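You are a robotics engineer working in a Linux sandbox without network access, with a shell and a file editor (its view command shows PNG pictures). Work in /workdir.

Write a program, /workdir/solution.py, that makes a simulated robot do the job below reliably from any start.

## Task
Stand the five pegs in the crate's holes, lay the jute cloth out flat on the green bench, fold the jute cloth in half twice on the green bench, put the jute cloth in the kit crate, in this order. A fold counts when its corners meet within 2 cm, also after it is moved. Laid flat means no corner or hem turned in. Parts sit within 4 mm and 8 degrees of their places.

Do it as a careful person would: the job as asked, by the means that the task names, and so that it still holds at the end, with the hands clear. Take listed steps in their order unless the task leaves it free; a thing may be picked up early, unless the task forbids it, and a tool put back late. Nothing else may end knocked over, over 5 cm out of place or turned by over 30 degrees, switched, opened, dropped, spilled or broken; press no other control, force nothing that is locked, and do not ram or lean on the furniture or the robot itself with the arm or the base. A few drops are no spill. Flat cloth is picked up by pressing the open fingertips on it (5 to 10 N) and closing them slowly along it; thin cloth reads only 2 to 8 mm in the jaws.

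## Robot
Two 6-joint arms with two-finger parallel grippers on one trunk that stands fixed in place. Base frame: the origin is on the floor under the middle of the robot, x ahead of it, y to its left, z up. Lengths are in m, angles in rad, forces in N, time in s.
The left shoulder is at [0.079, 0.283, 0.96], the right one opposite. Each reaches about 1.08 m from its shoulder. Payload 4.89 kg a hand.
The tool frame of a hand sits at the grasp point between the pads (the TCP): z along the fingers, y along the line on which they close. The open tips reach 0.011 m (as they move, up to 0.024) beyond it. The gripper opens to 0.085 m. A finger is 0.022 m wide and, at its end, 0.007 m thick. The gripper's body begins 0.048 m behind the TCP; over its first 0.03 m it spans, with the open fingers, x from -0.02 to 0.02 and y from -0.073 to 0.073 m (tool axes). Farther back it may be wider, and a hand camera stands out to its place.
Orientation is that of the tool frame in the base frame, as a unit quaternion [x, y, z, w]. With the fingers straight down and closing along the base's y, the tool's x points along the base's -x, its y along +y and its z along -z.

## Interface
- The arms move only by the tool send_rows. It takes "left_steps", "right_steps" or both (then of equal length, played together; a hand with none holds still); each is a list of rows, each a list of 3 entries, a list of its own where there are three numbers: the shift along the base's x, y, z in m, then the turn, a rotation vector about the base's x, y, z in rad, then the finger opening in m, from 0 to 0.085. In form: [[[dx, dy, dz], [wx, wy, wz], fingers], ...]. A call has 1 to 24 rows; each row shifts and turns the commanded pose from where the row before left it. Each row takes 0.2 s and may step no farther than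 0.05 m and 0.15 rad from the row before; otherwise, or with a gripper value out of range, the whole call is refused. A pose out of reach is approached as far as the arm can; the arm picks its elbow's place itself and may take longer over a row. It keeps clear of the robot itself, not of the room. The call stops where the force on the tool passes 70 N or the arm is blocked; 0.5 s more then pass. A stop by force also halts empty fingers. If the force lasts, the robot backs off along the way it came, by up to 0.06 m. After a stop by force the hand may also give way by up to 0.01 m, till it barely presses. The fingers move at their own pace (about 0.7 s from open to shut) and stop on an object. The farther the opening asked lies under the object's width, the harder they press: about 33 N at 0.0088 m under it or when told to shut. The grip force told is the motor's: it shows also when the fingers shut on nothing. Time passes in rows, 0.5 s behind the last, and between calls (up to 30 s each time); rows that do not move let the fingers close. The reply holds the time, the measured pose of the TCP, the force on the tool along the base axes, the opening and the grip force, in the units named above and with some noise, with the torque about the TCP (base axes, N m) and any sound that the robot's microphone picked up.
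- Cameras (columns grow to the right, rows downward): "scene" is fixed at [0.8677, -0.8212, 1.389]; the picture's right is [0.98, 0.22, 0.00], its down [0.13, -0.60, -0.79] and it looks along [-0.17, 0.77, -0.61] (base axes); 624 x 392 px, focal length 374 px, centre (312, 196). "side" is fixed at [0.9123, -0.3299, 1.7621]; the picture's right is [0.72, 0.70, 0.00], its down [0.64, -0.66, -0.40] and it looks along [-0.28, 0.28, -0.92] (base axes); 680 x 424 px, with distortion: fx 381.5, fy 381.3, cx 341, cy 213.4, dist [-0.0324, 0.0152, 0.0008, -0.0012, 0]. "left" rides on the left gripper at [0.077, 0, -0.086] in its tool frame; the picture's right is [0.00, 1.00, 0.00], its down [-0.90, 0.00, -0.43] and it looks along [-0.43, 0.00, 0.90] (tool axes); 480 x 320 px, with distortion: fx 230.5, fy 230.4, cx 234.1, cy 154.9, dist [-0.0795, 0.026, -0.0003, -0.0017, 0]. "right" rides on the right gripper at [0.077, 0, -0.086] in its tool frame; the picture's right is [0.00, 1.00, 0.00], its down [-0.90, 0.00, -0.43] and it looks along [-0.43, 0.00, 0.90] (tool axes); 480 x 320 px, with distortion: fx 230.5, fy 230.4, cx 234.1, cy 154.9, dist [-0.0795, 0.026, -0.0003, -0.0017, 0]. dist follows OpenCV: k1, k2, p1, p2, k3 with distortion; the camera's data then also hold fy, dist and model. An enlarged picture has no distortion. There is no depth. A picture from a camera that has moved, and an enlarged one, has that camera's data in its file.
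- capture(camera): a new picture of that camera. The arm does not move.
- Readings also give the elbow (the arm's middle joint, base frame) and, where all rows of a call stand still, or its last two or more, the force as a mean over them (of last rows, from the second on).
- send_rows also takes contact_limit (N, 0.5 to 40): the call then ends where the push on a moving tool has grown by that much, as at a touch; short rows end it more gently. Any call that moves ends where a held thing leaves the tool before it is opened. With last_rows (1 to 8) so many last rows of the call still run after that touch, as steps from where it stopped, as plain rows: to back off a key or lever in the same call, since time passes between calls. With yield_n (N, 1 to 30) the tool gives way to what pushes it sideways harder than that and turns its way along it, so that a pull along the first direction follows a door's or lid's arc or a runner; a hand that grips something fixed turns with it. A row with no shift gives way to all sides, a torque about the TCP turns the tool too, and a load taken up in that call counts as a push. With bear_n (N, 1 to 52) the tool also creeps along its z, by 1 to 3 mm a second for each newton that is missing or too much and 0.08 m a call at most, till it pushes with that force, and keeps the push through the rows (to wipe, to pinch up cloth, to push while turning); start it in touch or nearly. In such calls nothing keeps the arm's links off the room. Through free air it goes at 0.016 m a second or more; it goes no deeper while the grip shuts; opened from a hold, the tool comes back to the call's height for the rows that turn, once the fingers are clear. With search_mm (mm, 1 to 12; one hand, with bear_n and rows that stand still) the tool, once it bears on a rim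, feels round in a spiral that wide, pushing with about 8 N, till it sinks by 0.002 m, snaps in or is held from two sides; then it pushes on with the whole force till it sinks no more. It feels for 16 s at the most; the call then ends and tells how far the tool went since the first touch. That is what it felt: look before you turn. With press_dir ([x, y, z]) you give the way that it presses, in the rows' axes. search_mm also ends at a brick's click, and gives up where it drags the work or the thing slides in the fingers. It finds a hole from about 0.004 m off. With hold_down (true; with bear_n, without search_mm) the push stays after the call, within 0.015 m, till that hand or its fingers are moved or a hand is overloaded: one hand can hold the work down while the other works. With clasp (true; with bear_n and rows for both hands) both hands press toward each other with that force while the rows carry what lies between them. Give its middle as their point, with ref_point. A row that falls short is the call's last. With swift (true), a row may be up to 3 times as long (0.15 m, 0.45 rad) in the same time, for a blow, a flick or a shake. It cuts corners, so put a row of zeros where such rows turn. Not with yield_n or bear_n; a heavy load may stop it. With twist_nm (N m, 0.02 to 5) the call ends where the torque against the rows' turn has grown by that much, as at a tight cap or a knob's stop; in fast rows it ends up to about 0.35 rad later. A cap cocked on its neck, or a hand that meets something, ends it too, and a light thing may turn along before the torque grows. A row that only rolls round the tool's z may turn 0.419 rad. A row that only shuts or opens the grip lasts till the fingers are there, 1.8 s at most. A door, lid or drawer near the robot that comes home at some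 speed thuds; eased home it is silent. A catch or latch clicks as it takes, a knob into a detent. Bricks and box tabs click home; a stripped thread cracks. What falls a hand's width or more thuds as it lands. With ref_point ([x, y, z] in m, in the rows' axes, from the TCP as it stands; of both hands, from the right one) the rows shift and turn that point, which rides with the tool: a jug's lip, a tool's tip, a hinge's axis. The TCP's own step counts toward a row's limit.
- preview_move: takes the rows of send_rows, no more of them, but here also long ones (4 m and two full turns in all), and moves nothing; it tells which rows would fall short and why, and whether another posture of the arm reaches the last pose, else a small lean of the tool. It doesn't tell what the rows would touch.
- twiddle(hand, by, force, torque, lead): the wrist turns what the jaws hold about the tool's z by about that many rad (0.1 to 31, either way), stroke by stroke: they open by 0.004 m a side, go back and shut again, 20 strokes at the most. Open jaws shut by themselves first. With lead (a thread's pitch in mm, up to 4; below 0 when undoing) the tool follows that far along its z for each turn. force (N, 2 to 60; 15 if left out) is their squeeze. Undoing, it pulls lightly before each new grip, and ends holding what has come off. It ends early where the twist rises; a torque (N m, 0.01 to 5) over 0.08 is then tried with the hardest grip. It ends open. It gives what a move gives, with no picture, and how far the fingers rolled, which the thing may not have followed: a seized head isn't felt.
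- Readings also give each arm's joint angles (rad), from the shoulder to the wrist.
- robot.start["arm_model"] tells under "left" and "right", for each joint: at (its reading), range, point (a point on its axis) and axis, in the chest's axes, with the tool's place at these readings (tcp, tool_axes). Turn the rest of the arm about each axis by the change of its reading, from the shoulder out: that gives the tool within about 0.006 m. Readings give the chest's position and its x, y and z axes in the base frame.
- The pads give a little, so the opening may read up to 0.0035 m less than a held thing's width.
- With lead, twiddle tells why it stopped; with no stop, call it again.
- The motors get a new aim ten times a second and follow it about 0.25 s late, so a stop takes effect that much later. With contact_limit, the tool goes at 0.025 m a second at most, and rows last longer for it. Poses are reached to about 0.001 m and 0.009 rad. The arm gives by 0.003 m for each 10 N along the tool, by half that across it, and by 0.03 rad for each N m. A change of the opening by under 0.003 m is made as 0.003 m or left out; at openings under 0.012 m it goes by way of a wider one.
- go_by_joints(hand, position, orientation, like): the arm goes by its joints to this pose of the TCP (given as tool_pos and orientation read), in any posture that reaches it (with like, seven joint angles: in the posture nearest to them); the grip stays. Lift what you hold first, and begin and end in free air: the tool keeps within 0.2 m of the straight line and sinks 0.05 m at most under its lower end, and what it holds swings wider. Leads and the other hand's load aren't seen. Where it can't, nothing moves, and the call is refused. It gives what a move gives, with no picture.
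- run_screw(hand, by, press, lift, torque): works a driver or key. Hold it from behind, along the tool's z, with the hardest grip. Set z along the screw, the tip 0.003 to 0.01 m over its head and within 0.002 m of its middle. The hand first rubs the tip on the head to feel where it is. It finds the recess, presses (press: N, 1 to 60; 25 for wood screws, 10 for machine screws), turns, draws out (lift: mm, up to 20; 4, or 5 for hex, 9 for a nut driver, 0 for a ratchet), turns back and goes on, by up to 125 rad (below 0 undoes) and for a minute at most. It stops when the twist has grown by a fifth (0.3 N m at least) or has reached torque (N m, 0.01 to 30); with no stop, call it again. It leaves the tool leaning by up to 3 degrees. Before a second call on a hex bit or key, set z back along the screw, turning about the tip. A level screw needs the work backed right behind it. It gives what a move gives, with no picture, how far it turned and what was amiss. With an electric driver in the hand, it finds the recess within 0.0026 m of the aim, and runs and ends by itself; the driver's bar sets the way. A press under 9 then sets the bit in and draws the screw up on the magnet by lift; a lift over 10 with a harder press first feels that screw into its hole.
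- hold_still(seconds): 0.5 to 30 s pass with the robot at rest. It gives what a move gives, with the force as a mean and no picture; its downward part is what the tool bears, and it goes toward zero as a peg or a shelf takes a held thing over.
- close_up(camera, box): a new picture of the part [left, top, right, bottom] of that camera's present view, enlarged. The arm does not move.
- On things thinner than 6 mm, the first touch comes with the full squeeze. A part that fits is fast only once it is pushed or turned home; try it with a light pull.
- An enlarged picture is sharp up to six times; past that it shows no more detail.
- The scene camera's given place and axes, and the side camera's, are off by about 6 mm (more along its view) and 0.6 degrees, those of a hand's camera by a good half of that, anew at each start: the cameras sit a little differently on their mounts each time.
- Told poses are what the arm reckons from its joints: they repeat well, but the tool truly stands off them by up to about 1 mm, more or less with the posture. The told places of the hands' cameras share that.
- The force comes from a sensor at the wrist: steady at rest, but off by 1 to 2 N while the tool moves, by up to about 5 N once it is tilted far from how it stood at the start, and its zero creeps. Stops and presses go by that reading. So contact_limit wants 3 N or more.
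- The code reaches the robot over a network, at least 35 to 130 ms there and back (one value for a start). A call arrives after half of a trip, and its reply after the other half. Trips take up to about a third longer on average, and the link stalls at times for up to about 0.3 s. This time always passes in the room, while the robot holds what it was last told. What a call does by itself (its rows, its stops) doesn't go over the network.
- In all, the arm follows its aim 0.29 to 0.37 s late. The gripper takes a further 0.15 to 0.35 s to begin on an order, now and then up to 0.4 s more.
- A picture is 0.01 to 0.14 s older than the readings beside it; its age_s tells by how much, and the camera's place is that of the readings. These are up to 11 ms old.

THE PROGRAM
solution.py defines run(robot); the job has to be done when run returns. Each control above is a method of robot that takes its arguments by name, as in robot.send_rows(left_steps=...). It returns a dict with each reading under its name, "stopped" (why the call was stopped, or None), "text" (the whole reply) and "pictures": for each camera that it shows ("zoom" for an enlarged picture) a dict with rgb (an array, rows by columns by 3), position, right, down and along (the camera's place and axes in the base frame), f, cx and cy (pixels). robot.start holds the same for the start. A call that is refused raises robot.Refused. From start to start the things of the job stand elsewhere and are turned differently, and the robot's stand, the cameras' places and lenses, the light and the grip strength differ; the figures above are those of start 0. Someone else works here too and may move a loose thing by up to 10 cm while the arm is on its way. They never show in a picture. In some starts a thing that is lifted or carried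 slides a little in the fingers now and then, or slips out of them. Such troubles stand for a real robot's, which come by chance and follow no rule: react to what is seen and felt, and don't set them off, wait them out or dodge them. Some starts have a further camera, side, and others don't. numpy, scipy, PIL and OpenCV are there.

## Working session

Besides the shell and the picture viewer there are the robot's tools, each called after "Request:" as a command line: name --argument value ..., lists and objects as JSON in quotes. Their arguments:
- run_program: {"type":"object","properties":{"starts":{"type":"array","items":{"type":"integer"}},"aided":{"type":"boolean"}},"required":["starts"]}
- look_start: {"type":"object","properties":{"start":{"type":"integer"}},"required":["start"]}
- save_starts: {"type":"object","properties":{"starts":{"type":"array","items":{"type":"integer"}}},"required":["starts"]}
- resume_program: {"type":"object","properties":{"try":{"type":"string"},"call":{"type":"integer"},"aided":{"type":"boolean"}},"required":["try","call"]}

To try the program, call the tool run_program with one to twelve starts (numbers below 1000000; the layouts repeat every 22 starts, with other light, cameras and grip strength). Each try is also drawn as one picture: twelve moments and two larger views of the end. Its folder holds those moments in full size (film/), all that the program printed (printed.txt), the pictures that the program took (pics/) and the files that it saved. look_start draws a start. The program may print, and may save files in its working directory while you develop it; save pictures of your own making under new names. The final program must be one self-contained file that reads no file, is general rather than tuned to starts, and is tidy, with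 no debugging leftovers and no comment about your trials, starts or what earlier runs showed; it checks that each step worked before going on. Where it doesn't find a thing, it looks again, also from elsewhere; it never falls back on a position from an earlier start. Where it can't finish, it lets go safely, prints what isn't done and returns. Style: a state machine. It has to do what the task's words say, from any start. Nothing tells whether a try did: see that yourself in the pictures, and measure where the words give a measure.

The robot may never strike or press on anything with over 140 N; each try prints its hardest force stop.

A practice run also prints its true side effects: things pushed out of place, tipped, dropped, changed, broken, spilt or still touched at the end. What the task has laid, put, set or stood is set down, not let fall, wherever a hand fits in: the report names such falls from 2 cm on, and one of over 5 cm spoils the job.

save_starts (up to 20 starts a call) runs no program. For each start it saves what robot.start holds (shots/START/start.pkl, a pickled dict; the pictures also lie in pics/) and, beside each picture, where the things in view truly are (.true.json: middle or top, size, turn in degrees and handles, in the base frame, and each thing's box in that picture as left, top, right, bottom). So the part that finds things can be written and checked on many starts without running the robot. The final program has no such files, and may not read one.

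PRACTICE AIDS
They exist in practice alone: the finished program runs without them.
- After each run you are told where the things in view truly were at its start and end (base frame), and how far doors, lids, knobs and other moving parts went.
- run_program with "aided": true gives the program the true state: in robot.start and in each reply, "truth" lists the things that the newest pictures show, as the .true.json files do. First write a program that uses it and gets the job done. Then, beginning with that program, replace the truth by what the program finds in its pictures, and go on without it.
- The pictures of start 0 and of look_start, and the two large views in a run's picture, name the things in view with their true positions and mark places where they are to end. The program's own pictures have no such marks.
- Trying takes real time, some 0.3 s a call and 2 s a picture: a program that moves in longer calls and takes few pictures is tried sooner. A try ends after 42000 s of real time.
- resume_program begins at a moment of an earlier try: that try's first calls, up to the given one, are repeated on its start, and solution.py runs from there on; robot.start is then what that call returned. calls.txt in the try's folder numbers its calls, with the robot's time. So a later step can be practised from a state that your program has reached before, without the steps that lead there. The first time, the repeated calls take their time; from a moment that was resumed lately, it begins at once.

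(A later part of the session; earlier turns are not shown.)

```bash
cd /workdir && cat src/c_see.py
```

```text
# ---------------------------------------------------------------- finding things

def tints(colours):
    """Red and blue relative to green, and the brightness; all three are 1 on the bench."""
    red, green, blue = np.moveaxis(colours + 0.05, -1, 0)
    return red / green, blue / green, green / 1.05


def is_bench(colours):
    red, blue, bright = tints(colours)
    return (red < 1.18) & (blue < 1.17) & (blue > 0.7) & (bright > 0.2)


def is_yellow(colours):
    red, blue, _ = tints(colours)
    return (red > 1.25) & (blue < 0.58)


def is_brown(colours):
    red, blue, _ = tints(colours)
    return (red > 1.3) & (blue > 0.55) & (blue < 1.1)


def disc(radius):
    return cv2.getStructuringElement(cv2.MORPH_ELLIPSE, (2 * radius + 1,) * 2)


def morph(mask, how, radius):
    return cv2.morphologyEx(mask.astype(np.uint8), how, disc(radius)) > 0


def regions(mask):
    """The connected parts of a mask as index arrays, largest first."""
    labels, _ = ndimage.label(mask)
    return sorted(ndimage.value_indices(labels, ignore_value=0).values(), key=lambda cells: -len(cells[0]))


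def level_grid(middle, half_x, half_y):
    """The points of a level rectangle, a millimetre apart, with x along the first axis."""
    x, y = np.arange(-half_x, half_x, 0.001), np.arange(-half_y, half_y, 0.001)
    return middle + x[:, None, None] * X + y[None, :, None] * Y


def find_front(view, middle):
    """The x of the bench's front edge, near middle; None if it does not show."""
    points = level_grid(middle, 0.2, 0.25)
    colours = view.colours(points)
    parts = regions(morph(is_bench(colours), cv2.MORPH_OPEN, 3))
    if not parts:
        return None
    rows, columns = parts[0]
    first = ndimage.minimum(rows, columns, np.unique(columns))
    row = int(np.median(first))
    if row < 10 or np.mean(np.abs(first - row) < 4) < 0.4 or not colours[row - 10, len(colours[0]) // 2].any():
        return None
    return points[row, 0, 0] - 0.0005


def find_holes(view, middle, half_x, half_y):
    """Middles of the round dark spots in pale wood, on the level of middle."""
    points = level_grid(middle, half_x, half_y)
    colours = view.colours(points)
    shade = np.log(colours[..., 0] + 0.1)
    ring = disc(10) - np.pad(disc(8), 2)
    rim = cv2.erode(ndimage.gaussian_filter(shade, 1), ring)
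    deep = (rim - ndimage.gaussian_filter(shade, 2) > 0.15) & (rim > 0.15)
    holes = []
    for cells in regions(deep):
        hole = points[cells].mean(0)
        near = distance(points, hole) < 0.009
        weight = np.clip((np.percentile(shade[near], 70) - shade[near] - 0.08) / 0.15, 0, 1)
        if weight.sum() > 30:
            holes.append(np.average(points[near], axis=0, weights=weight))
    return holes


def find_heads(view, middle, half_x, half_y):
    """Middles of the heads of standing pegs, on the level of middle."""
    points = level_grid(middle, half_x, half_y)
    room = ndimage.distance_transform_edt(is_yellow(view.colours(points)))
    return [np.average(points[cells], axis=0, weights=room[cells] - 9) for cells in regions(room > 9.5)]


def find_row(points, slack, within):
    """Five evenly spaced places from right to left with one of the points at each; None if there are none."""
    rows = []
    for first, last in combinations(sorted(points, key=lambda p: p[1]), 2):
        if abs(distance(first, last) / (HOLE_PITCH * (PEG_COUNT - 1)) - 1) < slack:
            found = [nearest(points, place, within) for place in np.linspace(first, last, PEG_COUNT)]
            if all(p is not None for p in found):
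                steps = np.arange(PEG_COUNT)
                step, start = np.polyfit(steps, found, 1)
                row = start + steps[:, None] * step
                rows.append((distance(row, found).sum(), row))
    return min(rows, key=lambda r: r[0])[1] if rows else None


def find_tip(view, peg):
    """The ray to the tip of a held peg that is about where peg (head, tip) says; None if it does not show."""
    axis, sight = unit(peg[1] - peg[0]), unit(peg[1] - view.pos)
    side = unit(np.cross(axis, sight))
    ahead = np.cross(sight, side)
    along, across = np.arange(-0.016, 0.025, 0.00025), np.arange(-0.012, 0.012, 0.00025)
    points = peg[1] + along[:, None, None] * ahead + across[None, :, None] * side
    parts = [cells for cells in regions(is_yellow(view.colours(points))) if cells[0].min() == 0]
    if not parts or not 20 < parts[0][0].max() < len(along) - 2:
        return None
    rows, columns = parts[0]
    end = along[rows.max()] - 0.002 * abs(axis @ sight)
    return view.ray(peg[1] + end * ahead + across[columns[rows > rows.max() - 16]].mean() * side)


def find_lying(view, middle, half_x, half_y):
    """Head and tip of each yellow thing that looks like a single peg lying on the level of middle."""
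    points = level_grid(middle, half_x, half_y)
    pegs = []
    for cells in regions(morph(is_yellow(view.colours(points)), cv2.MORPH_CLOSE, 3)):
        spots = points[cells]
        if not 350 < len(spots) < 2500:
            continue
        axis = np.linalg.eigh(np.cov(spots.T))[1][:, -1]
        along, across = np.array([axis, np.cross(Z, axis)]) @ (spots - spots.mean(0)).T
        if np.ptp(across[along > along.max() - 0.015]) > np.ptp(across[along < along.min() + 0.015]):
            along = -along
        head = (along < along.min() + 0.03) & (np.abs(across) > 0.007)
        if 0.06 < np.ptp(along) < 0.15 and head.any():
            pegs.append(np.array([spots[head].mean(0), spots[along > along.max() - 0.002].mean(0)]))
    return pegs


def fit_peg(guess, slack, head_rays=(), tip_rays=(), tip_level=None):
    """Head and tip of a peg from rays to them; slack tells how far each may be from the guess."""
    def misfit(values):
        peg = values.reshape(2, 3)
        terms = [((peg - guess) / np.reshape(slack, (2, 1))).ravel(), [(distance(*peg) - PEG_SPAN) / 0.001]]
        for end, rays in zip(peg, (head_rays, tip_rays)):
            terms += [np.cross(end - origin, way) / 0.0005 for origin, way in rays]
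        if tip_level is not None:
            terms.append([(peg[1, 2] - tip_level) / 0.0002])
        return np.concatenate(terms)

    return optimize.least_squares(misfit, np.ravel(guess), x_scale=0.001).x.reshape(2, 3)


class Footprint:
    """A rectangle on the bench; left and right are the y of its outermost corners."""

    def __init__(self, middle, along, length, width):
        self.middle, self.along, self.across = middle, along, np.cross(Z, along)
        self.half = np.array([length, width]) / 2
        self.left, self.right = middle[1] + np.array([1, -1]) * (self.half @ np.abs([along[1], along[0]]))

    def covers(self, points, margin):
        offset = (points - self.middle) @ np.array([self.along, self.across]).T
        return (np.abs(offset) < self.half + margin).all(-1)


class Crate(Footprint):
    """The crate, placed by the row of holes in its near rail (from right to left)."""

    def __init__(self, holes):
        self.holes, self.rail = holes, holes.mean(0)
        along = np.cross(unit(holes[-1] - holes[0]), Z)
        super().__init__(self.rail + along * (CRATE_LENGTH - RAIL_WIDTH) / 2, along, CRATE_LENGTH, CRATE_WIDTH)
        self.floor = at(self.middle + along * (RAIL_WIDTH - CRATE_WALL) / 2, self.rail[2] - HOLE_DEPTH)


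def block_under(heads):
    middle, size, turn = cv2.minAreaRect(np.float32(heads)[:, :2].copy())
    return Footprint(at(middle, 0), Rotation.from_euler("z", turn, degrees=True).apply(X), *np.add(size, 2 * BLOCK_RIM))


def find_cloth(views, points, others):
    """Those of the points that the cloth covers; others are the footprints of the wooden things."""
    brown = np.any([is_brown(view.colours(points)) for view in views], axis=0)
    for other in others:
        brown &= ~other.covers(points, 0.008)
    parts = regions(morph(morph(brown, cv2.MORPH_OPEN, 3), cv2.MORPH_ERODE, 2))
    if not parts or len(parts[0][0]) < 1000:
        raise Setback("the cloth is not in sight")
    return points[parts[0]]


def corner(points, a, b):
    """The corner of a patch whose two edges there face the ways a and b."""
    near = points[distance(points, points[np.argmax(points @ (a + b))]) < 0.022]
    return a * (near @ a).max() + b * (near @ b).max() + Z * near[0, 2]


def near_hem(cloth):
    """The two ends of the cloth's longest straight edge that faces the robot."""
    hull = cv2.approxPolyDP(cv2.convexHull(cloth[:, :2].astype(np.float32)), 0.008, True)[:, 0]
    edges = np.roll(hull, -1, 0) - hull
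    across = -unit(at(edges[np.argmin(edges[:, 1])], 0))
    return {hand: corner(cloth, np.cross(Z, across), SIDE[hand] * across) for hand in HANDS}


def far_corners(cloth):
    return {hand: corner(cloth, X, SIDE[hand] * Y) for hand in HANDS}
```

```bash
cd /workdir && cat src/d_arms.py src/g_run.py
```

```text
# ---------------------------------------------------------------- moving

Pose = namedtuple("Pose", "pos rot gap", defaults=(None, None, None))  # what is left out stays as it is


def upright(yaw):
    """Fingers straight down; at yaw 0 they close along y and the camera is on the robot's side."""
    return Rotation.from_euler("z", yaw) * Rotation.from_quat([0, 1, 0, 0])


def lean(rot, toward, angle):
    """rot with the fingers swung toward a level direction."""
    return Rotation.from_rotvec(np.cross(unit(toward), Z) * angle) * rot


def pitched(toward, angle):
    """Fingers swung toward a level direction, closing across it, with the camera beneath them."""
    return lean(upright(heading(toward)), toward, angle)


def edgewise(side, pitch=0.0):
    """Fingers swung forward, closing in the plane of that swing; side +1 has the camera on the right."""
    return lean(upright(side * np.pi / 2), X, pitch)


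def tip_reach(gap):
    """How far the fingertips stand beyond the TCP."""
    return np.interp(gap, (0.02, 0.04, 0.06, FULL_GAP), (0.024, 0.022, 0.0185, 0.011))


def by_tips(tips, rot, gap=None):
    return Pose(tips - rot.apply(Z) * tip_reach(gap or 0), rot, gap)


def shifted(pose, shift):
    return pose._replace(pos=pose.pos + shift)


class Arms:
    """Both arms: their latest readings, their cameras, and moves along straight legs."""

    def __init__(self, robot):
        self.robot = robot
        self.reply = robot.start
        self.asked = dict.fromkeys(HANDS, FULL_GAP)
        self.loaded = set()
        self.cameras = {}
        chest = np.array(robot.start["chest position"])
        self.shoulder = {hand: chest + robot.start["arm_model"][hand]["point"][0] for hand in HANDS}

    def pos(self, hand):
        return np.array(self.reply[hand + "_tool_pos"])

    def rot(self, hand):
        return Rotation.from_quat(self.reply[hand + "_orientation"])

    def gap(self, hand):
        return self.reply[hand + "_finger_gap"]

    def tips(self, hand):
        return self.pos(hand) + self.rot(hand).apply(Z) * tip_reach(self.gap(hand))

    def to_tool(self, hand, points):
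        return self.rot(hand).inv().apply(points - self.pos(hand))

    def to_base(self, hand, points):
        return self.pos(hand) + self.rot(hand).apply(points)

    def holds(self, hand):
        return self.asked[hand] == 0 and self.gap(hand) > 0.0007

    def outward(self, hand, point):
        return unit(at(point - self.shoulder[hand], 0))

    def reaches(self, hand, pose):
        fingers = pose.rot.apply(Z)
        wrist = pose.pos - HAND_LENGTH * fingers - self.shoulder[hand]
        out = np.sqrt(max(wrist[0] ** 2 + wrist[1] ** 2 - WRIST_OFFSET ** 2, 0))
        plane = heading(wrist) + SIDE[hand] * np.arctan2(WRIST_OFFSET, out)
        pitch = np.arctan2(fingers @ (np.cos(plane), np.sin(plane), 0), -fingers[2])
        return np.hypot(out - WRIST_LINK * np.cos(pitch), wrist[2] - WRIST_LINK * np.sin(pitch)) < ARM_LENGTH

    def reaching(self, hand, tips, rot, gap=None, toward=X):
        """The pose with the fingertips there, leaning as much further as the arm's length asks."""
        for angle in np.arange(0, 0.91, 0.05):
            pose = by_tips(np.asarray(tips), lean(rot, toward, angle), gap)
            if self.reaches(hand, pose):
                break
        return pose

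    def capture(self, hand):
        return self.robot.capture(camera=hand)["pictures"][hand]

    def look(self, hand):
        view = View(self.capture(hand), *self.cameras[hand])
        if self.asked[hand] == FULL_GAP:
            view.hide_fingers(self.pos(hand), self.rot(hand))
        return view

    def rows(self, paths, steps):
        """The rows of each hand from where it stands, and the leg that each row belongs to."""
        now = {hand: Pose(self.pos(hand), self.rot(hand), self.asked[hand]) for hand in paths}
        rows, legs = {hand: [] for hand in paths}, []
        for leg, step in enumerate(steps):
            changes = {}
            for hand, path in paths.items():
                goal = Pose(*(old if new is None else new for new, old in zip(path[leg], now[hand])))
                changes[hand] = goal.pos - now[hand].pos, (goal.rot * now[hand].rot.inv()).as_rotvec()
                now[hand] = goal
            count = max(int(max(np.linalg.norm(shift) / step, np.linalg.norm(turn) / 0.14)) + 1
                        for shift, turn in changes.values())
            for hand, (shift, turn) in changes.items():
                rows[hand] += [[(shift / count).tolist(), (turn / count).tolist(), float(now[hand].gap)]] * count
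            legs += [leg] * count
        return rows, legs

    def follow(self, paths, step=0.045, **options):
        """Takes the hands through their poses in time with each other; step is the way per row, or one for each leg.

        Returns whether a contact_limit ended the move.
        """
        steps = np.broadcast_to(step, len(next(iter(paths.values()))))
        rows, legs = self.rows(paths, steps)
        for first in range(0, len(legs), 24):
            sent = {hand: rows[hand][first:first + 24] for hand in paths}
            self.reply = self.robot.send_rows(**{hand + "_steps": sent[hand] for hand in paths}, **options)
            stopped, text = self.reply["stopped"], self.reply["text"]
            cut = re.search(r"stopped in row (\d+)", text)
            row = min(first + int(cut[1]) if cut else first + 24, len(legs)) - 1
            self.asked.update({hand: rows[hand][row][2] for hand in paths})
            self.loaded -= {hand for hand in paths if self.asked[hand] > 0}
            for hand in self.loaded:
                if not self.holds(hand):
                    raise Setback(f"the {hand} hand lost its hold")
            if "out of reach" in text:
                raise Setback("a place is out of reach")
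            if stopped and "left the tool" in stopped and not options and len(legs) > row + 1:
                return self.follow({hand: self.rest_of(path, legs[row]) for hand, path in paths.items()},
                                   steps[legs[row]:])
            if stopped and "contact_limit" in options:
                return True
            if stopped:
                raise Setback(stopped)
        return False

    @staticmethod
    def rest_of(path, leg):
        """The path from that leg on, its first pose filled in from the earlier ones."""
        filled = (next((value for value in reversed(values) if value is not None), None)
                  for values in zip(*path[:leg + 1]))
        return [Pose(*filled), *path[leg + 1:]]

    def move(self, step=0.045, **goals):
        """Takes the hands straight to their poses and lets them settle."""
        self.follow({hand: [goal, Pose()] for hand, goal in goals.items()}, step)

    def feel(self, hand, goal, step, force):
        """Moves gently; returns whether the hand, or what it holds, met something on the way."""
        return self.follow({hand: [goal]}, step, contact_limit=force)

    def confirm_grip(self, hand, least, most):
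        if not least < self.gap(hand) < most:
            raise Setback(f"the {hand} hand did not get hold")
        self.loaded.add(hand)

    # ---- setbacks

    def resting(self):
        """Poses in which the hands are clear of everything and of each other."""
        return {hand: Pose(np.array([self.front + 0.08, self.crate.left + 0.2 + SIDE[hand] * 0.35, self.top + 0.28]),
                           upright(0), FULL_GAP) for hand in HANDS}

    def withdraw(self, hands):
        """Opens those hands, draws them back along their fingers, and rests them."""
        arms = self.arms
        arms.follow({hand: [Pose(gap=max(arms.asked[hand], 0.04))] for hand in hands})
        arms.follow({hand: [Pose(arms.pos(hand) - 0.04 * arms.rot(hand).apply(Z) + 0.015 * Z)] for hand in hands}, 0.02)
        arms.follow({hand: [Pose(at(arms.pos(hand), max(arms.pos(hand)[2], self.top + 0.2)))] for hand in hands}, 0.03)
        for hand in sorted(hands, key=lambda hand: distance(arms.pos(hand), self.resting()[hand].pos)):
            arms.move(**{hand: self.resting()[hand]})

    def recover_peg(self):
        """A peg that is still held gets two more tries and is then laid down."""
        arms = self.arms
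        holder = next((hand for hand in ("right", "left") if hand in arms.loaded and arms.holds(hand)), None)
        arms.loaded &= {holder}
        self.withdraw([hand for hand in HANDS if hand != holder])
        if holder is None:
            return self.choose_peg
        arms.move(0.02, **{holder: Pose(at(arms.pos(holder), self.top + 0.2))})
        self.fumbles += 1
        if self.fumbles % 3 == 0:
            self.lay_peg(holder)
            return self.choose_peg
        if holder == "left":
            return self.pass_peg
        self.read_crate()
        return self.set_peg

    def recover_cloth(self):
        """Lays down what is still held of the cloth."""
        arms = self.arms
        holders = [hand for hand in arms.loaded if arms.holds(hand) and arms.tips(hand)[2] > self.top + 0.05]
        arms.loaded = set()
        if holders:
            arms.follow({hand: [arms.reaching(hand, (self.front + x, self.lane() + SIDE[hand] * 0.16, self.top + z),
                                              edgewise(SIDE[hand], 0.3)) for x, z in ((0.05, 0.33), (0.33, 0.03))]
                         for hand in holders}, 0.03)
        self.withdraw(HANDS)
        return self.judge_cloth

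    # ---- the machine

    def run(self, state):
        setbacks = 0
        while state:
            try:
                self.visits[state.__name__] += 1
                if self.visits[state.__name__] > 14:
                    break
                state = state()
            except Setback as setback:
                print(f"{state.__name__}: {setback}")
                setbacks += 1
                if setbacks > 5:
                    break
                state = self.recover_cloth if self.done else self.recover_peg
        if self.done < len(STEPS):
            print("Not done:", "; ".join(STEPS[self.done:]))


def run(robot):
    job = Job(robot)
    job.run(job.survey)
```

```bash
cd /workdir && cat src/e_pegs.py
```

```text
# ---------------------------------------------------------------- the job

class Job:
    """A state machine: each state is a method that does one step and returns the next state."""

    def __init__(self, robot):
        self.arms = Arms(robot)
        self.top = self.front = self.crate = None  # the bench's height, its front edge's x, the crate
        self.free = []  # numbers of the empty holes
        self.block_spot = None  # where standing pegs were last seen
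        self.drawn = []  # where the heads of the drawn pegs stood
        self.target = None  # the peg to take next: its head, or head and tip of a fallen one
        self.peg = None  # head and tip of the held peg in the tool frame
        self.cloth = None  # the points that the cloth covered at the last look
        self.folds = -1  # how often the cloth has been folded since it lay flat
        self.fumbles = 0
        self.visits = Counter()
        self.done = 0  # how many of the STEPS are done

    # ---- getting to know the place

    def survey(self):
        self.calibrate()
        self.find_crate()
        self.front = self.crate.rail[0] - 0.08
        for _ in range(4):
            camera = np.array([self.front + 0.03, self.crate.left, self.top])
            self.arms.move(right=Pose(camera + (0.04, 0, 0.2), lean(upright(0), X, -0.35)))
            edge = find_front(self.arms.look("right"), camera)
            if edge is not None and 0 < camera[0] - edge < 0.07:
                self.front = edge
                return self.choose_peg
            self.front = self.front - 0.1 if edge is None else edge
        raise Setback("the bench's front edge is not in sight")

    def calibrate(self):
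        """Learns how each hand's camera sits and how the bench looks in it, from three pictures."""
        arms, shots = self.arms, {hand: [] for hand in HANDS}
        height = max(arms.pos(hand)[2] for hand in HANDS)
        for x, y in ((0.66, 0.36), (0.74, 0.3), (0.68, 0.26)):
            arms.move(**{hand: Pose(np.array([x, SIDE[hand] * y, height]), upright(0), FULL_GAP) for hand in HANDS})
            for hand in HANDS:
                shots[hand].append((arms.capture(hand), arms.pos(hand), arms.rot(hand)))
        for hand in HANDS:
            arms.cameras[hand] = (np.median([mount_error(*shot) for shot in shots[hand]], axis=0),
                                  bench_green([shot[0] for shot in shots[hand]]))

    def find_crate(self):
        """Finds the empty holes; the height of their rail, and so of the bench, follows from their spacing."""
        arms = self.arms
        height = arms.pos("right")[2]
        for x, y in ((0.68, -0.26), (0.68, -0.48), (0.8, -0.36), (0.58, -0.36), (0.72, -0.1)):
            arms.move(right=arms.reaching("right", (x, y, height), upright(0), FULL_GAP))
            holes = self.measure_row(0.35)
            if holes is not None:
                arms.move(right=self.over_rail(holes.mean(0)))
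                holes = self.measure_row(arms.look("right").pos[2] - holes[0, 2])
            if holes is not None:
                self.crate, self.top = Crate(holes), holes[0, 2] - RAIL_HEIGHT
                return
        raise Setback("the crate is not in sight")

    def measure_row(self, depth):
        view = self.arms.look("right")
        row = find_row(find_holes(view, view.pos + (0.1, 0, -depth), 0.2, 0.35), 0.35, 0.003)
        if row is None:
            return None
        return view.pos + (row - view.pos) * HOLE_PITCH / distance(row[0], row[1])

    def over_rail(self, rail):
        return self.arms.reaching("right", rail + (0.04, 0, 0.19), upright(0),
                                  None if self.arms.holds("right") else FULL_GAP)

    def read_crate(self):
        """Looks where the crate stands now and which of its holes are empty."""
        rail = self.crate.rail
        for shift in (0 * X, 0.06 * Z - 0.04 * X, 0.06 * Z + 0.08 * Y, 0.06 * Z - 0.08 * Y):
            self.arms.move(right=self.over_rail(rail + shift))
            view = self.arms.look("right")
            holes = find_holes(view, rail, 0.2, 0.3)
            heads = [at(head, rail[2]) for head in find_heads(view, at(rail, self.top + HEAD_HEIGHT), 0.2, 0.3)]
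            row = find_row(holes + heads, 0.07, 0.009)
            if row is not None:
                break
        else:
            raise Setback("the crate is not in sight")
        seen = [nearest(holes, place, 0.009) for place in row]
        self.free = [k for k, place in enumerate(row) if nearest(heads, place, 0.009) is None]
        if distance(row, self.crate.holes).max() > 0.009:
            self.crate = Crate(row)
        if self.free:
            self.crate = Crate(self.crate.holes + np.mean([seen[k] - self.crate.holes[k] for k in self.free], axis=0))

    # ---- pegs

    def meeting_point(self):
        """Where a peg's head is while it changes hands."""
        return np.array([self.front + 0.15, self.crate.left + 0.25, self.top + 0.16])

    def choose_peg(self):
        self.read_crate()
        if not self.free:
            self.done = 1
            return self.judge_cloth
        meeting = self.meeting_point()
        spots = [meeting + (dx, dy, 0) for dx, dy in ((0, 0.28), (0.15, 0.28), (0, 0.45), (0.1, 0.12))]
        for spot in ([] if self.block_spot is None else [self.block_spot]) + spots:
            self.arms.move(left=self.arms.reaching("left", at(spot, self.top + 0.3), upright(0), FULL_GAP))
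            heads = find_heads(self.arms.look("left"), at(spot, self.top + HEAD_HEIGHT), 0.25, 0.25)
            heads = [head for head in heads if not self.crate.covers(head, 0.02)]
            if heads:
                self.block_spot = np.mean(heads, axis=0)
                self.target = min(heads, key=lambda head: distance(head, meeting))
                return self.draw_peg
        return self.find_fallen

    def draw_peg(self):
        arms, head = self.arms, self.target
        for _ in range(3):
            outward = arms.outward("left", head)
            rot = arms.reaching("left", head + 0.06 * Z, pitched(outward, HEAD_PITCH), toward=outward).rot
            arms.move(left=Pose(head - 0.07 * rot.apply(Z), rot, 0.045))
            seen = nearest(find_heads(arms.look("left"), head, 0.15, 0.15), head, 0.15)
            if seen is None:
                raise Setback("the peg is no longer there")
            moved, head = distance(seen, head), seen
            if moved < 0.008:
                break
            arms.move(left=Pose(arms.pos("left") + 0.02 * Z))
        self.take_peg("left", np.array([head, head - PEG_SPAN * Z]), Pose(head - 0.009 * rot.apply(Z), rot), HEAD_WIDTH)
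        self.drawn.append(head)
        arms.move(0.02, left=Pose(arms.pos("left") + 0.055 * Z))
        return self.pass_peg

    def take_peg(self, hand, peg, grip, width):
        arms = self.arms
        if arms.feel(hand, grip, 0.01, 8):
            if distance(arms.pos(hand), grip.pos) > 0.006:
                raise Setback("something is in the way of the fingers")
            arms.follow({hand: [Pose(arms.pos(hand) + 0.002 * Z)]})
        arms.follow({hand: [Pose(gap=0)]})
        arms.confirm_grip(hand, width - 0.004, width + 0.003)
        self.peg = arms.to_tool(hand, peg) * (1, 0, 1)

    def peg_pitch(self):
        """The angle between the held peg and the fingers."""
        axis = self.peg[1] - self.peg[0]
        return np.arctan2(axis[0], axis[2])

    def pass_peg(self):
        arms, head = self.arms, self.meeting_point()
        rot = pitched(-Y, min(self.peg_pitch(), (self.peg_pitch() + SHAFT_PITCH) / 2))
        offer = Pose(head - rot.apply(self.peg[0]), rot)
        peg = offer.pos + rot.apply(self.peg)
        ready = shifted(self.shaft_grip(peg), 0.02 * Z - 0.09 * Y)
        arms.follow({"left": [offer, Pose(), Pose()], "right": [shifted(ready, 0.08 * Z), ready, Pose()]})
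        peg = arms.to_base("left", self.peg)
        rays = [ray for ray in (find_tip(arms.look(hand), peg) for hand in HANDS) if ray is not None]
        peg = fit_peg(peg, (0.002, 0.008), tip_rays=rays)
        if arms.feel("right", self.shaft_grip(peg), 0.02, 8):
            raise Setback("the right hand met the peg")
        arms.follow({"right": [Pose(gap=0)]})
        arms.confirm_grip("right", 0.006, 0.012)
        self.peg = arms.to_tool("right", peg) * (1, 0, 1)
        arms.follow({"left": [Pose(gap=0.045)]})
        arms.move(left=Pose(arms.pos("left") - 0.06 * rot.apply(Z) + 0.02 * Z))
        return self.set_peg

    @staticmethod
    def shaft_grip(peg):
        axis = unit(peg[1] - peg[0])
        rot = pitched(Y, SHAFT_PITCH + np.arctan2(axis[1], -axis[2]))
        return Pose(peg[0] + SHAFT_GRIP * axis - 0.012 * rot.apply(Z), rot, 0.035)

    def peg_over(self, point):
        """The right hand's pose that has its peg upright with the tip at point."""
        rot = pitched(self.crate.along, self.peg_pitch())
        return Pose(point - rot.apply(self.peg[1]), rot)

    def see_peg(self, view, tip_level=None):
        peg = self.arms.to_base("right", self.peg)
        ray = find_tip(view, peg)
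        if ray is None:
            raise Setback("the peg's tip is not where it should be")
        self.peg = self.arms.to_tool("right", fit_peg(peg, (0.003, 0.005), tip_rays=[ray], tip_level=tip_level))

    def set_peg(self):
        """Rests the tip on the rail beside the hole, where one picture shows exactly how far off it is, then sets it."""
        arms, crate = self.arms, self.crate
        hole = crate.holes[self.free[0]]
        between_pegs = self.free != list(range(self.free[0], PEG_COUNT))
        entry = hole - 0.06 * crate.along if between_pegs else hole + 0.09 * crate.across
        arms.move(right=self.peg_over(entry + 0.025 * Z))
        for within in (0.012, 0.005):
            view = arms.look("right")
            self.see_peg(view)
            hole = nearest(find_holes(view, hole, 0.04, 0.04), hole, within)
            if hole is None:
                raise Setback("the hole is no longer there")
            beside = hole + 0.013 * crate.along * (-1 if between_pegs else 0) + 0.013 * crate.across * (not between_pegs)
            arms.move(0.025, right=self.peg_over(beside + 0.012 * Z))
        if not arms.feel("right", self.peg_over(beside - 0.008 * Z), 0.002, 4):
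            raise Setback("the peg did not meet the rail")
        for _ in range(3):
            self.see_peg(arms.look("right"), hole[2])
            arms.follow({"right": [Pose(arms.pos("right") + 0.004 * Z), self.peg_over(hole + 0.004 * Z), Pose()]}, 0.01)
            arms.feel("right", self.peg_over(hole - (HOLE_DEPTH + 0.003) * Z), 0.004, 5)
            if arms.to_base("right", self.peg[1])[2] < hole[2] - HOLE_DEPTH + 0.006:
                break
        else:
            raise Setback("the peg does not go into the hole")
        arms.follow({"right": [Pose(gap=0.03)]})
        back = arms.pos("right") - 0.05 * crate.along + 0.02 * Z
        arms.follow({"right": [Pose(back), Pose(back + 0.1 * Z)]}, (0.02, 0.045))
        self.fumbles = 0
        return self.choose_peg

    # ---- fallen pegs

    def standing_heads(self):
        return [at(hole, self.top + HEAD_HEIGHT) for k, hole in enumerate(self.crate.holes) if k not in self.free]

    def lying_pegs(self, view, middle, half):
        """What looks like a lying peg in that picture and is none of those that stand in the crate."""
        return [peg for peg in find_lying(view, middle, half, half)
                if all(distance(view.ray(peg[0])[1], view.ray(head)[1]) > 0.06 for head in self.standing_heads())]

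    def find_fallen(self):
        arms = self.arms
        for dx, height in ((0.13, 0.25), (0.3, 0.25), (0.02, 0.18)):
            for hand, dy in (("left", 0.45), ("right", -0.1), ("left", 0.2), ("right", 0.08), ("left", 0.7),
                             ("right", -0.3)):
                spot = np.array([self.front + dx, self.crate.left + dy, self.top + HEAD_WIDTH / 2])
                arms.move(**self.resting() | {hand: arms.reaching(hand, spot + height * Z, upright(0), FULL_GAP)})
                pegs = self.lying_pegs(arms.look(hand), spot, 0.3)
                if pegs:
                    self.target = pegs[0]
                    return self.pick_fallen
        raise Setback("no peg is in sight")

    def measure_fallen(self, hand):
        """Head and tip of the fallen peg, from several sides."""
        arms, peg, sights = self.arms, self.target, []
        middle = peg.mean(0)
        for dx, dy in ((0.04, 0.05), (0.04, -0.05), (-0.03, 0), (0.1, 0)):
            arms.move(**self.resting() | {hand: arms.reaching(hand, middle + (dx, dy, 0.15), upright(0), FULL_GAP)})
            view = arms.look(hand)
            seen = [found for found in self.lying_pegs(view, middle, 0.15) if distance(found, peg).max() < 0.05]
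            sights += [[view.ray(end) for end in found] for found in seen[:1]]
            if len(sights) == 2:
                return fit_peg(peg, (0.02, 0.02), *zip(*sights))
        raise Setback("the fallen peg does not show clearly")

    def pick_fallen(self):
        """Takes the peg by its head where the left hand can; else moves it by its shaft to where it can."""
        arms = self.arms
        hand = "left" if self.target[:, 1].mean() > self.crate.left + 0.15 else "right"
        peg = self.measure_fallen(hand)
        axis = unit(peg[1] - peg[0])
        yaw = heading(-axis)
        tries, self.fumbles = self.fumbles, self.fumbles + 1
        by_head = hand == "left" and abs(yaw) < 2.3 and tries == 0
        if by_head:
            spot, width = peg[0], HEAD_WIDTH
        else:
            spot, width = peg[0] + axis * (0.04, 0.04, 0.07, 0.022)[tries % 4], SHAFT_WIDTH
            if np.cos(yaw) * (-1) ** (tries // 2) < -0.6:
                yaw = heading(axis)
        yaw = np.clip(yaw, -2.6, 2.6)
        grip = arms.reaching(hand, spot - 0.008 * Z, upright(yaw), width + 0.018, arms.outward(hand, spot))
        arms.follow({hand: [shifted(grip, 0.15 * Z), shifted(grip, 0.11 * Z), Pose()]})
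        self.take_peg(hand, peg, grip, width)
        self.fumbles = 0
        arms.move(0.025, **{hand: Pose(at(arms.pos(hand), self.top + 0.17))})
        if by_head:
            return self.pass_peg
        self.lay_peg(hand)
        return self.choose_peg

    def lay_peg(self, hand):
        """Lays the held peg down under the meeting point, its tip to the left."""
        arms, side = self.arms, np.sign(self.peg_pitch())
        rot = pitched(-side * Y, side * max(abs(self.peg_pitch()) - np.pi / 2, -0.8))
        held = rot.apply(self.peg)
        low = Pose(at(self.meeting_point(), self.top) - at(held[0], held[:, 2].min()), rot)
        arms.follow({hand: [Pose(rot=upright(0)), shifted(low, 0.15 * Z), shifted(low, 0.05 * Z)]})
        arms.feel(hand, low, 0.005, 4)
        arms.follow({hand: [Pose(gap=0.04)]})
        arms.follow({hand: [Pose(arms.pos(hand) + 0.15 * Z)]})
```

```bash
cd /workdir && cat src/f_cloth.py
```

```text
    # ---- cloth

    def wooden_things(self):
        return self.crate, block_under(self.drawn)

    def lane(self):
        """The y of the middle of the cloth's place between crate and block."""
        crate, block = self.wooden_things()
        least, most = crate.left + CLOTH_WIDTH / 2 + 0.05, block.right - CLOTH_WIDTH / 2 - 0.025
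        return np.clip(-0.01, least, most) if least < most else (least + most) / 2

    def see_cloth(self, height=0.27):
        """Looks at the cloth with a hand over each of its sides, or over its middle once it is small."""
        arms = self.arms
        middle = np.array([self.front + 0.25, self.lane(), self.top + 0.002 + 0.002 * max(self.folds, 0)])
        sides = {"right": -CLOTH_WIDTH / 4} if self.folds == 2 else {"left": 0.17, "right": -0.17}
        arms.move(**self.resting() | {hand: arms.reaching(hand, middle + (-0.17, y, height), lean(upright(0), X, -0.15),
                                                          FULL_GAP) for hand, y in sides.items()})
        self.cloth = find_cloth([arms.look(hand) for hand in sides], level_grid(middle, 0.33, 0.42), self.wooden_things())
        return near_hem(self.cloth)

    def judge_cloth(self):
        """Measures the cloth and goes on with what its shape calls for."""
        near = self.see_cloth()
        far = far_corners(self.cloth)
        lengths = np.array([distance(near[hand], far[hand]) for hand in HANDS])
        widths = np.array([distance(*ends.values()) for ends in (near, far)])
        overhanging = self.cloth[:, 0].min() < self.front + 0.002
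        self.sizes = np.r_[lengths, widths, [distance(self.cloth, c).min() for c in (*near.values(), *far.values())]]
        for folds, (length, width) in enumerate(CLOTH_SHAPES[:self.folds + 1]):
            if np.allclose(widths, width, atol=0.025) and lengths.max() < length + 0.025:
                if overhanging and lengths.min() > length - 0.09:
                    self.folds = folds
                    return self.draw_onto_bench
                if lengths.min() > length - 0.025:
                    self.folds, self.done = folds, 2 + folds
                    return (self.fold_once, self.fold_twice, self.stow)[folds]
        self.folds, self.done = -1, 1
        return self.spread

    def slide(self, strokes, rots, gap=0.0):
        """Presses the fingertips on the cloth and takes it along; strokes holds each hand's start and end."""
        arms = self.arms
        poses = {hand: by_tips(at(strokes[hand][0], self.top + 0.009), rots[hand], gap) for hand in strokes}
        arms.follow({hand: [shifted(pose, 0.05 * Z), pose] for hand, pose in poses.items()}, (0.045, 0.02))
        arms.follow({hand: [Pose()] * 6 + [Pose(arms.pos(hand) + at(end - start, 0)), Pose()]
                     for hand, (start, end) in strokes.items()}, 0.015, bear_n=6)
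        arms.follow({hand: [Pose(arms.pos(hand) + 0.05 * Z)] for hand in strokes}, 0.02)

    def draw_onto_bench(self):
        arms, far = self.arms, far_corners(self.cloth)
        shift = X * max(self.front + 0.015 + CLOTH_SHAPES[self.folds][0] - min(end[0] for end in far.values()), 0.01)
        if self.folds == 2:
            spot = at((self.front + 0.12, self.cloth[:, 1].mean() - 0.02), self.top)
            self.slide({"right": (spot, spot + shift)}, {"right": upright(0)}, FULL_GAP)
            return self.judge_cloth
        spots = {hand: at(far[hand] - (0.04, SIDE[hand] * 0.03, 0), self.top) for hand in HANDS}
        while not all(arms.reaches(hand, by_tips(spots[hand] + shift + 0.04 * Z, edgewise(SIDE[hand], pitch)))
                      for hand, pitch in (("left", 0.75), ("right", 0.5))):
            spots = {hand: spot - 0.01 * X for hand, spot in spots.items()}
        rots = {hand: arms.reaching(hand, spots[hand] + shift + 0.04 * Z, edgewise(SIDE[hand], 0.3)).rot for hand in HANDS}
        self.slide({hand: (spot, spot + shift) for hand, spot in spots.items()}, rots)
        return self.judge_cloth

    def overhang_hem(self):
        """Slides the near hem over the bench's edge, square and in the lane; returns its corners."""
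        hem = near_hem(self.cloth)
        for _ in range(3):
            width = distance(*hem.values())
            if abs(width - CLOTH_WIDTH) > 0.035:
                raise Setback("the cloth's near hem does not lie free")
            across = unit(hem["left"] - hem["right"])
            inward = np.cross(across, Z) * (OVERHANG + 0.016)
            self.slide({hand: (hem[hand] + inward - SIDE[hand] * 0.023 * across,
                               at((self.front + 0.016, self.lane() + SIDE[hand] * (width / 2 - 0.023)), self.top))
                        for hand in HANDS},
                       {hand: lean(edgewise(SIDE[hand]), SIDE[hand] * Y, 0.1) for hand in HANDS})
            hem = self.see_cloth(0.2)
            if all(0.012 < self.front - end[0] < OVERHANG + 0.009 for end in hem.values()):
                return hem
        raise Setback("the cloth does not slide over the bench's edge")

    def take_overhang(self, ys, sides=SIDE):
        """Brings a finger up under the overhanging cloth and closes the other one down on it."""
        def jaw(hand, x, z, gap):
            rot = edgewise(sides[hand], EDGE_PITCH)
            lower_tip = np.array([self.front + x, ys[hand], self.top + z])
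            return by_tips(lower_tip + gap / 2 * np.array([np.cos(EDGE_PITCH), 0, np.sin(EDGE_PITCH)]), rot, gap)

        way = ((-0.045, 0.03), (-0.045, -0.035), (-0.01, -0.034), (-0.003, -0.02), (-0.003, -0.003))
        self.arms.follow({hand: [jaw(hand, x, z, 0.06) for x, z in way] for hand in ys},
                         (0.045, 0.025, 0.015, 0.012, 0.012))
        gaps = (0.06, 0.048, 0.036, 0.024, 0.013, 0, 0)
        self.arms.follow({hand: [jaw(hand, *way[-1], was)._replace(gap=gap) for was, gap in zip(gaps, gaps[1:])]
                          for hand in ys})
        for hand in ys:
            self.arms.confirm_grip(hand, 0.0007, 0.012)

    def take_hem(self):
        """Takes the near hem by its corners and hangs the cloth with its lower end over the front edge."""
        hem = self.overhang_hem()
        ys = {hand: hem[hand][1] - SIDE[hand] * HEM_INSET for hand in HANDS}
        self.take_overhang(ys)
        self.carry(ys, [(0, 0.05, EDGE_PITCH - 0.1)], 0.025)
        self.carry(ys, [(0.1, 0.28, 0.45), (0.11, 0.45, 0.05), (-0.05, 0.45, 0), (-0.05, 0.37, 0), (0.05, 0.33, 0)])
        return hem, ys

    def carry(self, ys, way, step=0.045):
        """Moves the held hem; way lists its distance from the front edge, its height and the least pitch."""
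        self.arms.follow({hand: [self.arms.reaching(hand, (self.front + x, ys[hand], self.top + z),
                                                    edgewise(SIDE[hand], pitch)) for x, z, pitch in way]
                          for hand in HANDS}, step)

    def spread(self):
        """Drags the hanging cloth over the front edge and lays it down toward the back of the bench."""
        arms = self.arms
        _, ys = self.take_hem()
        end = CLOTH_LENGTH - 0.014
        while not all(arms.reaches(hand, by_tips(np.array([self.front + end + 0.015, ys[hand], self.top + 0.04]),
                                                 edgewise(SIDE[hand], 0.6))) for hand in HANDS):
            end -= 0.005
        self.carry(ys, [(end - 0.08, 0.08, 0.3), (end, 0.028, 0.5)], (0.045, 0.025))
        arms.follow({hand: [Pose(gap=0.03)] for hand in HANDS})
        self.carry(ys, [(end + 0.03, 0.06, 0.5), (end - 0.1, 0.2, 0.3)], (0.02, 0.045))
        self.folds = 0
        return self.judge_cloth

    def fold_once(self):
        """Lays the lower half of the hanging cloth on the bench and brings the held hem back onto the free one."""
        arms = self.arms
        hem, ys = self.take_hem()
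        self.carry(ys, [(0.3, 0.22, 0.3), (0.27, 0.15, 0.2), (0.13, 0.1, 0.25), (0.13, 0.1, 0.25)],
                   (0.035, 0.03, 0.03, 0.03))
        free = {}
        for hand in HANDS:
            points = level_grid(np.array([self.front + 0.02, hem[hand][1], self.top + 0.002]), 0.08, 0.06)
            free[hand] = corner(find_cloth([arms.look(hand)], points, self.wooden_things()), -X, SIDE[hand] * Y)
        self.free_hem = free
        across = unit(free["left"] - free["right"])
        inward = np.cross(across, Z)
        paths = {}
        for hand in HANDS:
            spot = free[hand] + inward * (self.front + 0.006 - hem[hand][0]) - SIDE[hand] * HEM_INSET * across
            rot = upright(heading(inward) + SIDE[hand] * np.pi / 2)
            paths[hand] = [by_tips(at(spot + inward * x, self.top + z), lean(rot, inward, pitch))
                           for x, z, pitch in ((0.02, 0.04, 0.6), (0, 0.018, 0.8))]
        arms.follow(paths, (0.03, 0.02))
        arms.follow({hand: [Pose(gap=0.015), Pose(arms.pos(hand) + (-0.035, 0, 0.01)),
                            Pose(arms.pos(hand) + (-0.05, 0, 0.14))] for hand in HANDS}, (0.02, 0.02, 0.045))
        self.folds = 1
        return self.judge_cloth

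    @staticmethod
    def pinch_pose(spot):
        return by_tips(spot + (0, 0.004 - PINCH_GAPS[0] / 2, 0.008), lean(upright(0), -Y, 0.05), PINCH_GAPS[0])

    def pinch_crease(self, hand, spot):
        """Pinches up both layers at the cloth's left side, the inner finger staying put."""
        arms, down = self.arms, self.pinch_pose(spot)
        arms.follow({hand: [shifted(down, 0.06 * Z), shifted(down, 0.03 * Z), down]}, (0.045, 0.03, 0.02))
        closing = [Pose(arms.pos(hand) - Y * (PINCH_GAPS[0] - was) / 2, gap=gap)
                   for was, gap in zip(PINCH_GAPS, PINCH_GAPS[1:])]
        arms.follow({hand: [Pose()] * 5 + closing + [Pose()] * 2}, bear_n=9)
        arms.confirm_grip(hand, 0.0007, 0.02)

    def fold_twice(self):
        """Lays the left half on the right one; the hand that holds its two near corners rolls over with them."""
        arms = self.arms
        hem = self.overhang_hem()
        far = far_corners(self.cloth)
        crease = far["left"] - 0.014 * X
        roller, pincher = HANDS if arms.reaches("right", shifted(self.pinch_pose(crease), 0.08 * Z)) else HANDS[::-1]
        arms.move(**{pincher: arms.reaching(pincher, far[pincher] + 0.15 * Z, upright(0), PINCH_GAPS[0])})
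        self.take_overhang({roller: hem["left"][1] - HEM_INSET}, {roller: 1})
        self.pinch_crease(pincher, crease)
        start = {hand: arms.tips(hand) for hand in HANDS}
        end = {roller: np.array([start[roller][0] + 0.01 + hem["right"][0] - hem["left"][0],
                                 hem["right"][1] + HEM_INSET, self.top + 0.014]),
               pincher: np.array([far["right"][0] + V['fx'], far["right"][1] + V['fy'], self.top + V['fz']])}
        rot, paths = arms.rot(roller), {hand: [] for hand in HANDS}
        for part, height, roll in ((0.02, 0.035, 0.1), (0.25, 0.115, 0.3), (0.5, 0.14, 0.5), (0.75, 0.105, 0.7),
                                   (0.93, 0.045, 0.9), (1, None, 1)):
            tips = {hand: start[hand] + part * (end[hand] - start[hand]) for hand in HANDS}
            if height:
                tips[roller][2] = self.top + height + 0.015 * np.sin(np.pi * part)
                tips[pincher][2] = self.top + height
            paths[roller].append(by_tips(tips[roller], rot * Rotation.from_rotvec(Z * np.pi * roll)))
            paths[pincher].append(arms.reaching(pincher, tips[pincher], upright(0)))
        arms.follow(paths, 0.03)
        near, far = arms.pos(roller), arms.tips(pincher)
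        arms.follow({pincher: [Pose(gap=V['g'])]})
        arms.follow({pincher: [arms.reaching(pincher, at(far + (dx, dy, 0), self.top + z), upright(0), V['g']) for dx, dy, z in V['rake']]}, V['step'])
        arms.follow({roller: [Pose(gap=0.015), Pose(near + (-0.04, 0, 0.012)), Pose(near + (-0.05, 0, 0.12))],
                     pincher: [Pose(), Pose(), arms.reaching(pincher, far + 0.15 * Z, upright(0), 0.045)]}, (0.02, 0.02, 0.045))
        arms.move(left=Pose(arms.pos("left") + 0.3 * Y, pitched(X, 0.5)))
        self.folds = 2
        return self.judge_cloth

    def stow(self):
        """Takes the folded cloth where its four corners meet, hangs it, and lays it down across the crate."""
        arms = self.arms
        for _ in range(3):
            near = corner(self.cloth, -X, -Y)
            spot = near + (0.05, 0.06, 0)
            self.slide({"right": (spot, at((self.front + 0.025, spot[1]), self.top))}, {"right": upright(0)}, FULL_GAP)
            self.see_cloth(0.2)
            near = corner(self.cloth, -X, -Y)
            if self.front - near[0] > 0.014:
                break
        else:
            raise Setback("the cloth does not slide over the bench's edge")
        self.read_crate()
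        arms.move(right=Pose(near + (-0.03, 0, 0.2), edgewise(1, 0.6)))
        self.take_overhang({"right": near[1] + 0.018}, {"right": 1})
        crate, grip = self.crate, at(arms.tips("right"), self.top)
        size, held = np.array([CLOTH_LENGTH, CLOTH_WIDTH, 0]) / 2, at(grip - near, 0)
        turn = Rotation.from_euler("z", heading(crate.along))
        length, out = np.linalg.norm(size - held), unit(size - held)
        end, lay = crate.floor + turn.apply(held - size / 2 + 0.011 * X), turn.apply(out)

        def poses(origin, way, stations, turn=Rotation.identity()):
            return [arms.reaching("right", origin + way * along + Z * up, turn * edgewise(1, pitch))
                    for along, up, pitch in stations]

        lift = poses(grip, out, ((0, 0.04, 1.06), (0.1, 0.18, 0.52), (0.17, length + 0.03, 0.25),
                                 (0.2, length + 0.07, 0.25)))
        lower = poses(end, lay, ((length + 0.012, length + 0.06, 0.25), (length + 0.012, length + 0.015, 0.25),
                                 (length - 0.03, length - 0.025, 0.25), (0.09, 0.11, 0.25), (0.02, 0.045, 0),
                                 (0.005, 0.018, 0)), turn)
        arms.follow({"right": lift + lower[:1]}, (0.02, 0.035, 0.035, 0.035, 0.03))
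        arms.follow({"right": lower[1:]}, (0.02, 0.02, 0.03, 0.02, 0.02))
        arms.follow({"right": [Pose(gap=0.035), Pose(arms.pos("right") + 0.05 * Z), Pose(arms.pos("right") + 0.18 * Z)]},
                    (0.02, 0.02, 0.045))
        return self.check_crate

    def check_crate(self):
        self.read_crate()
        self.done = 5
        return None
```

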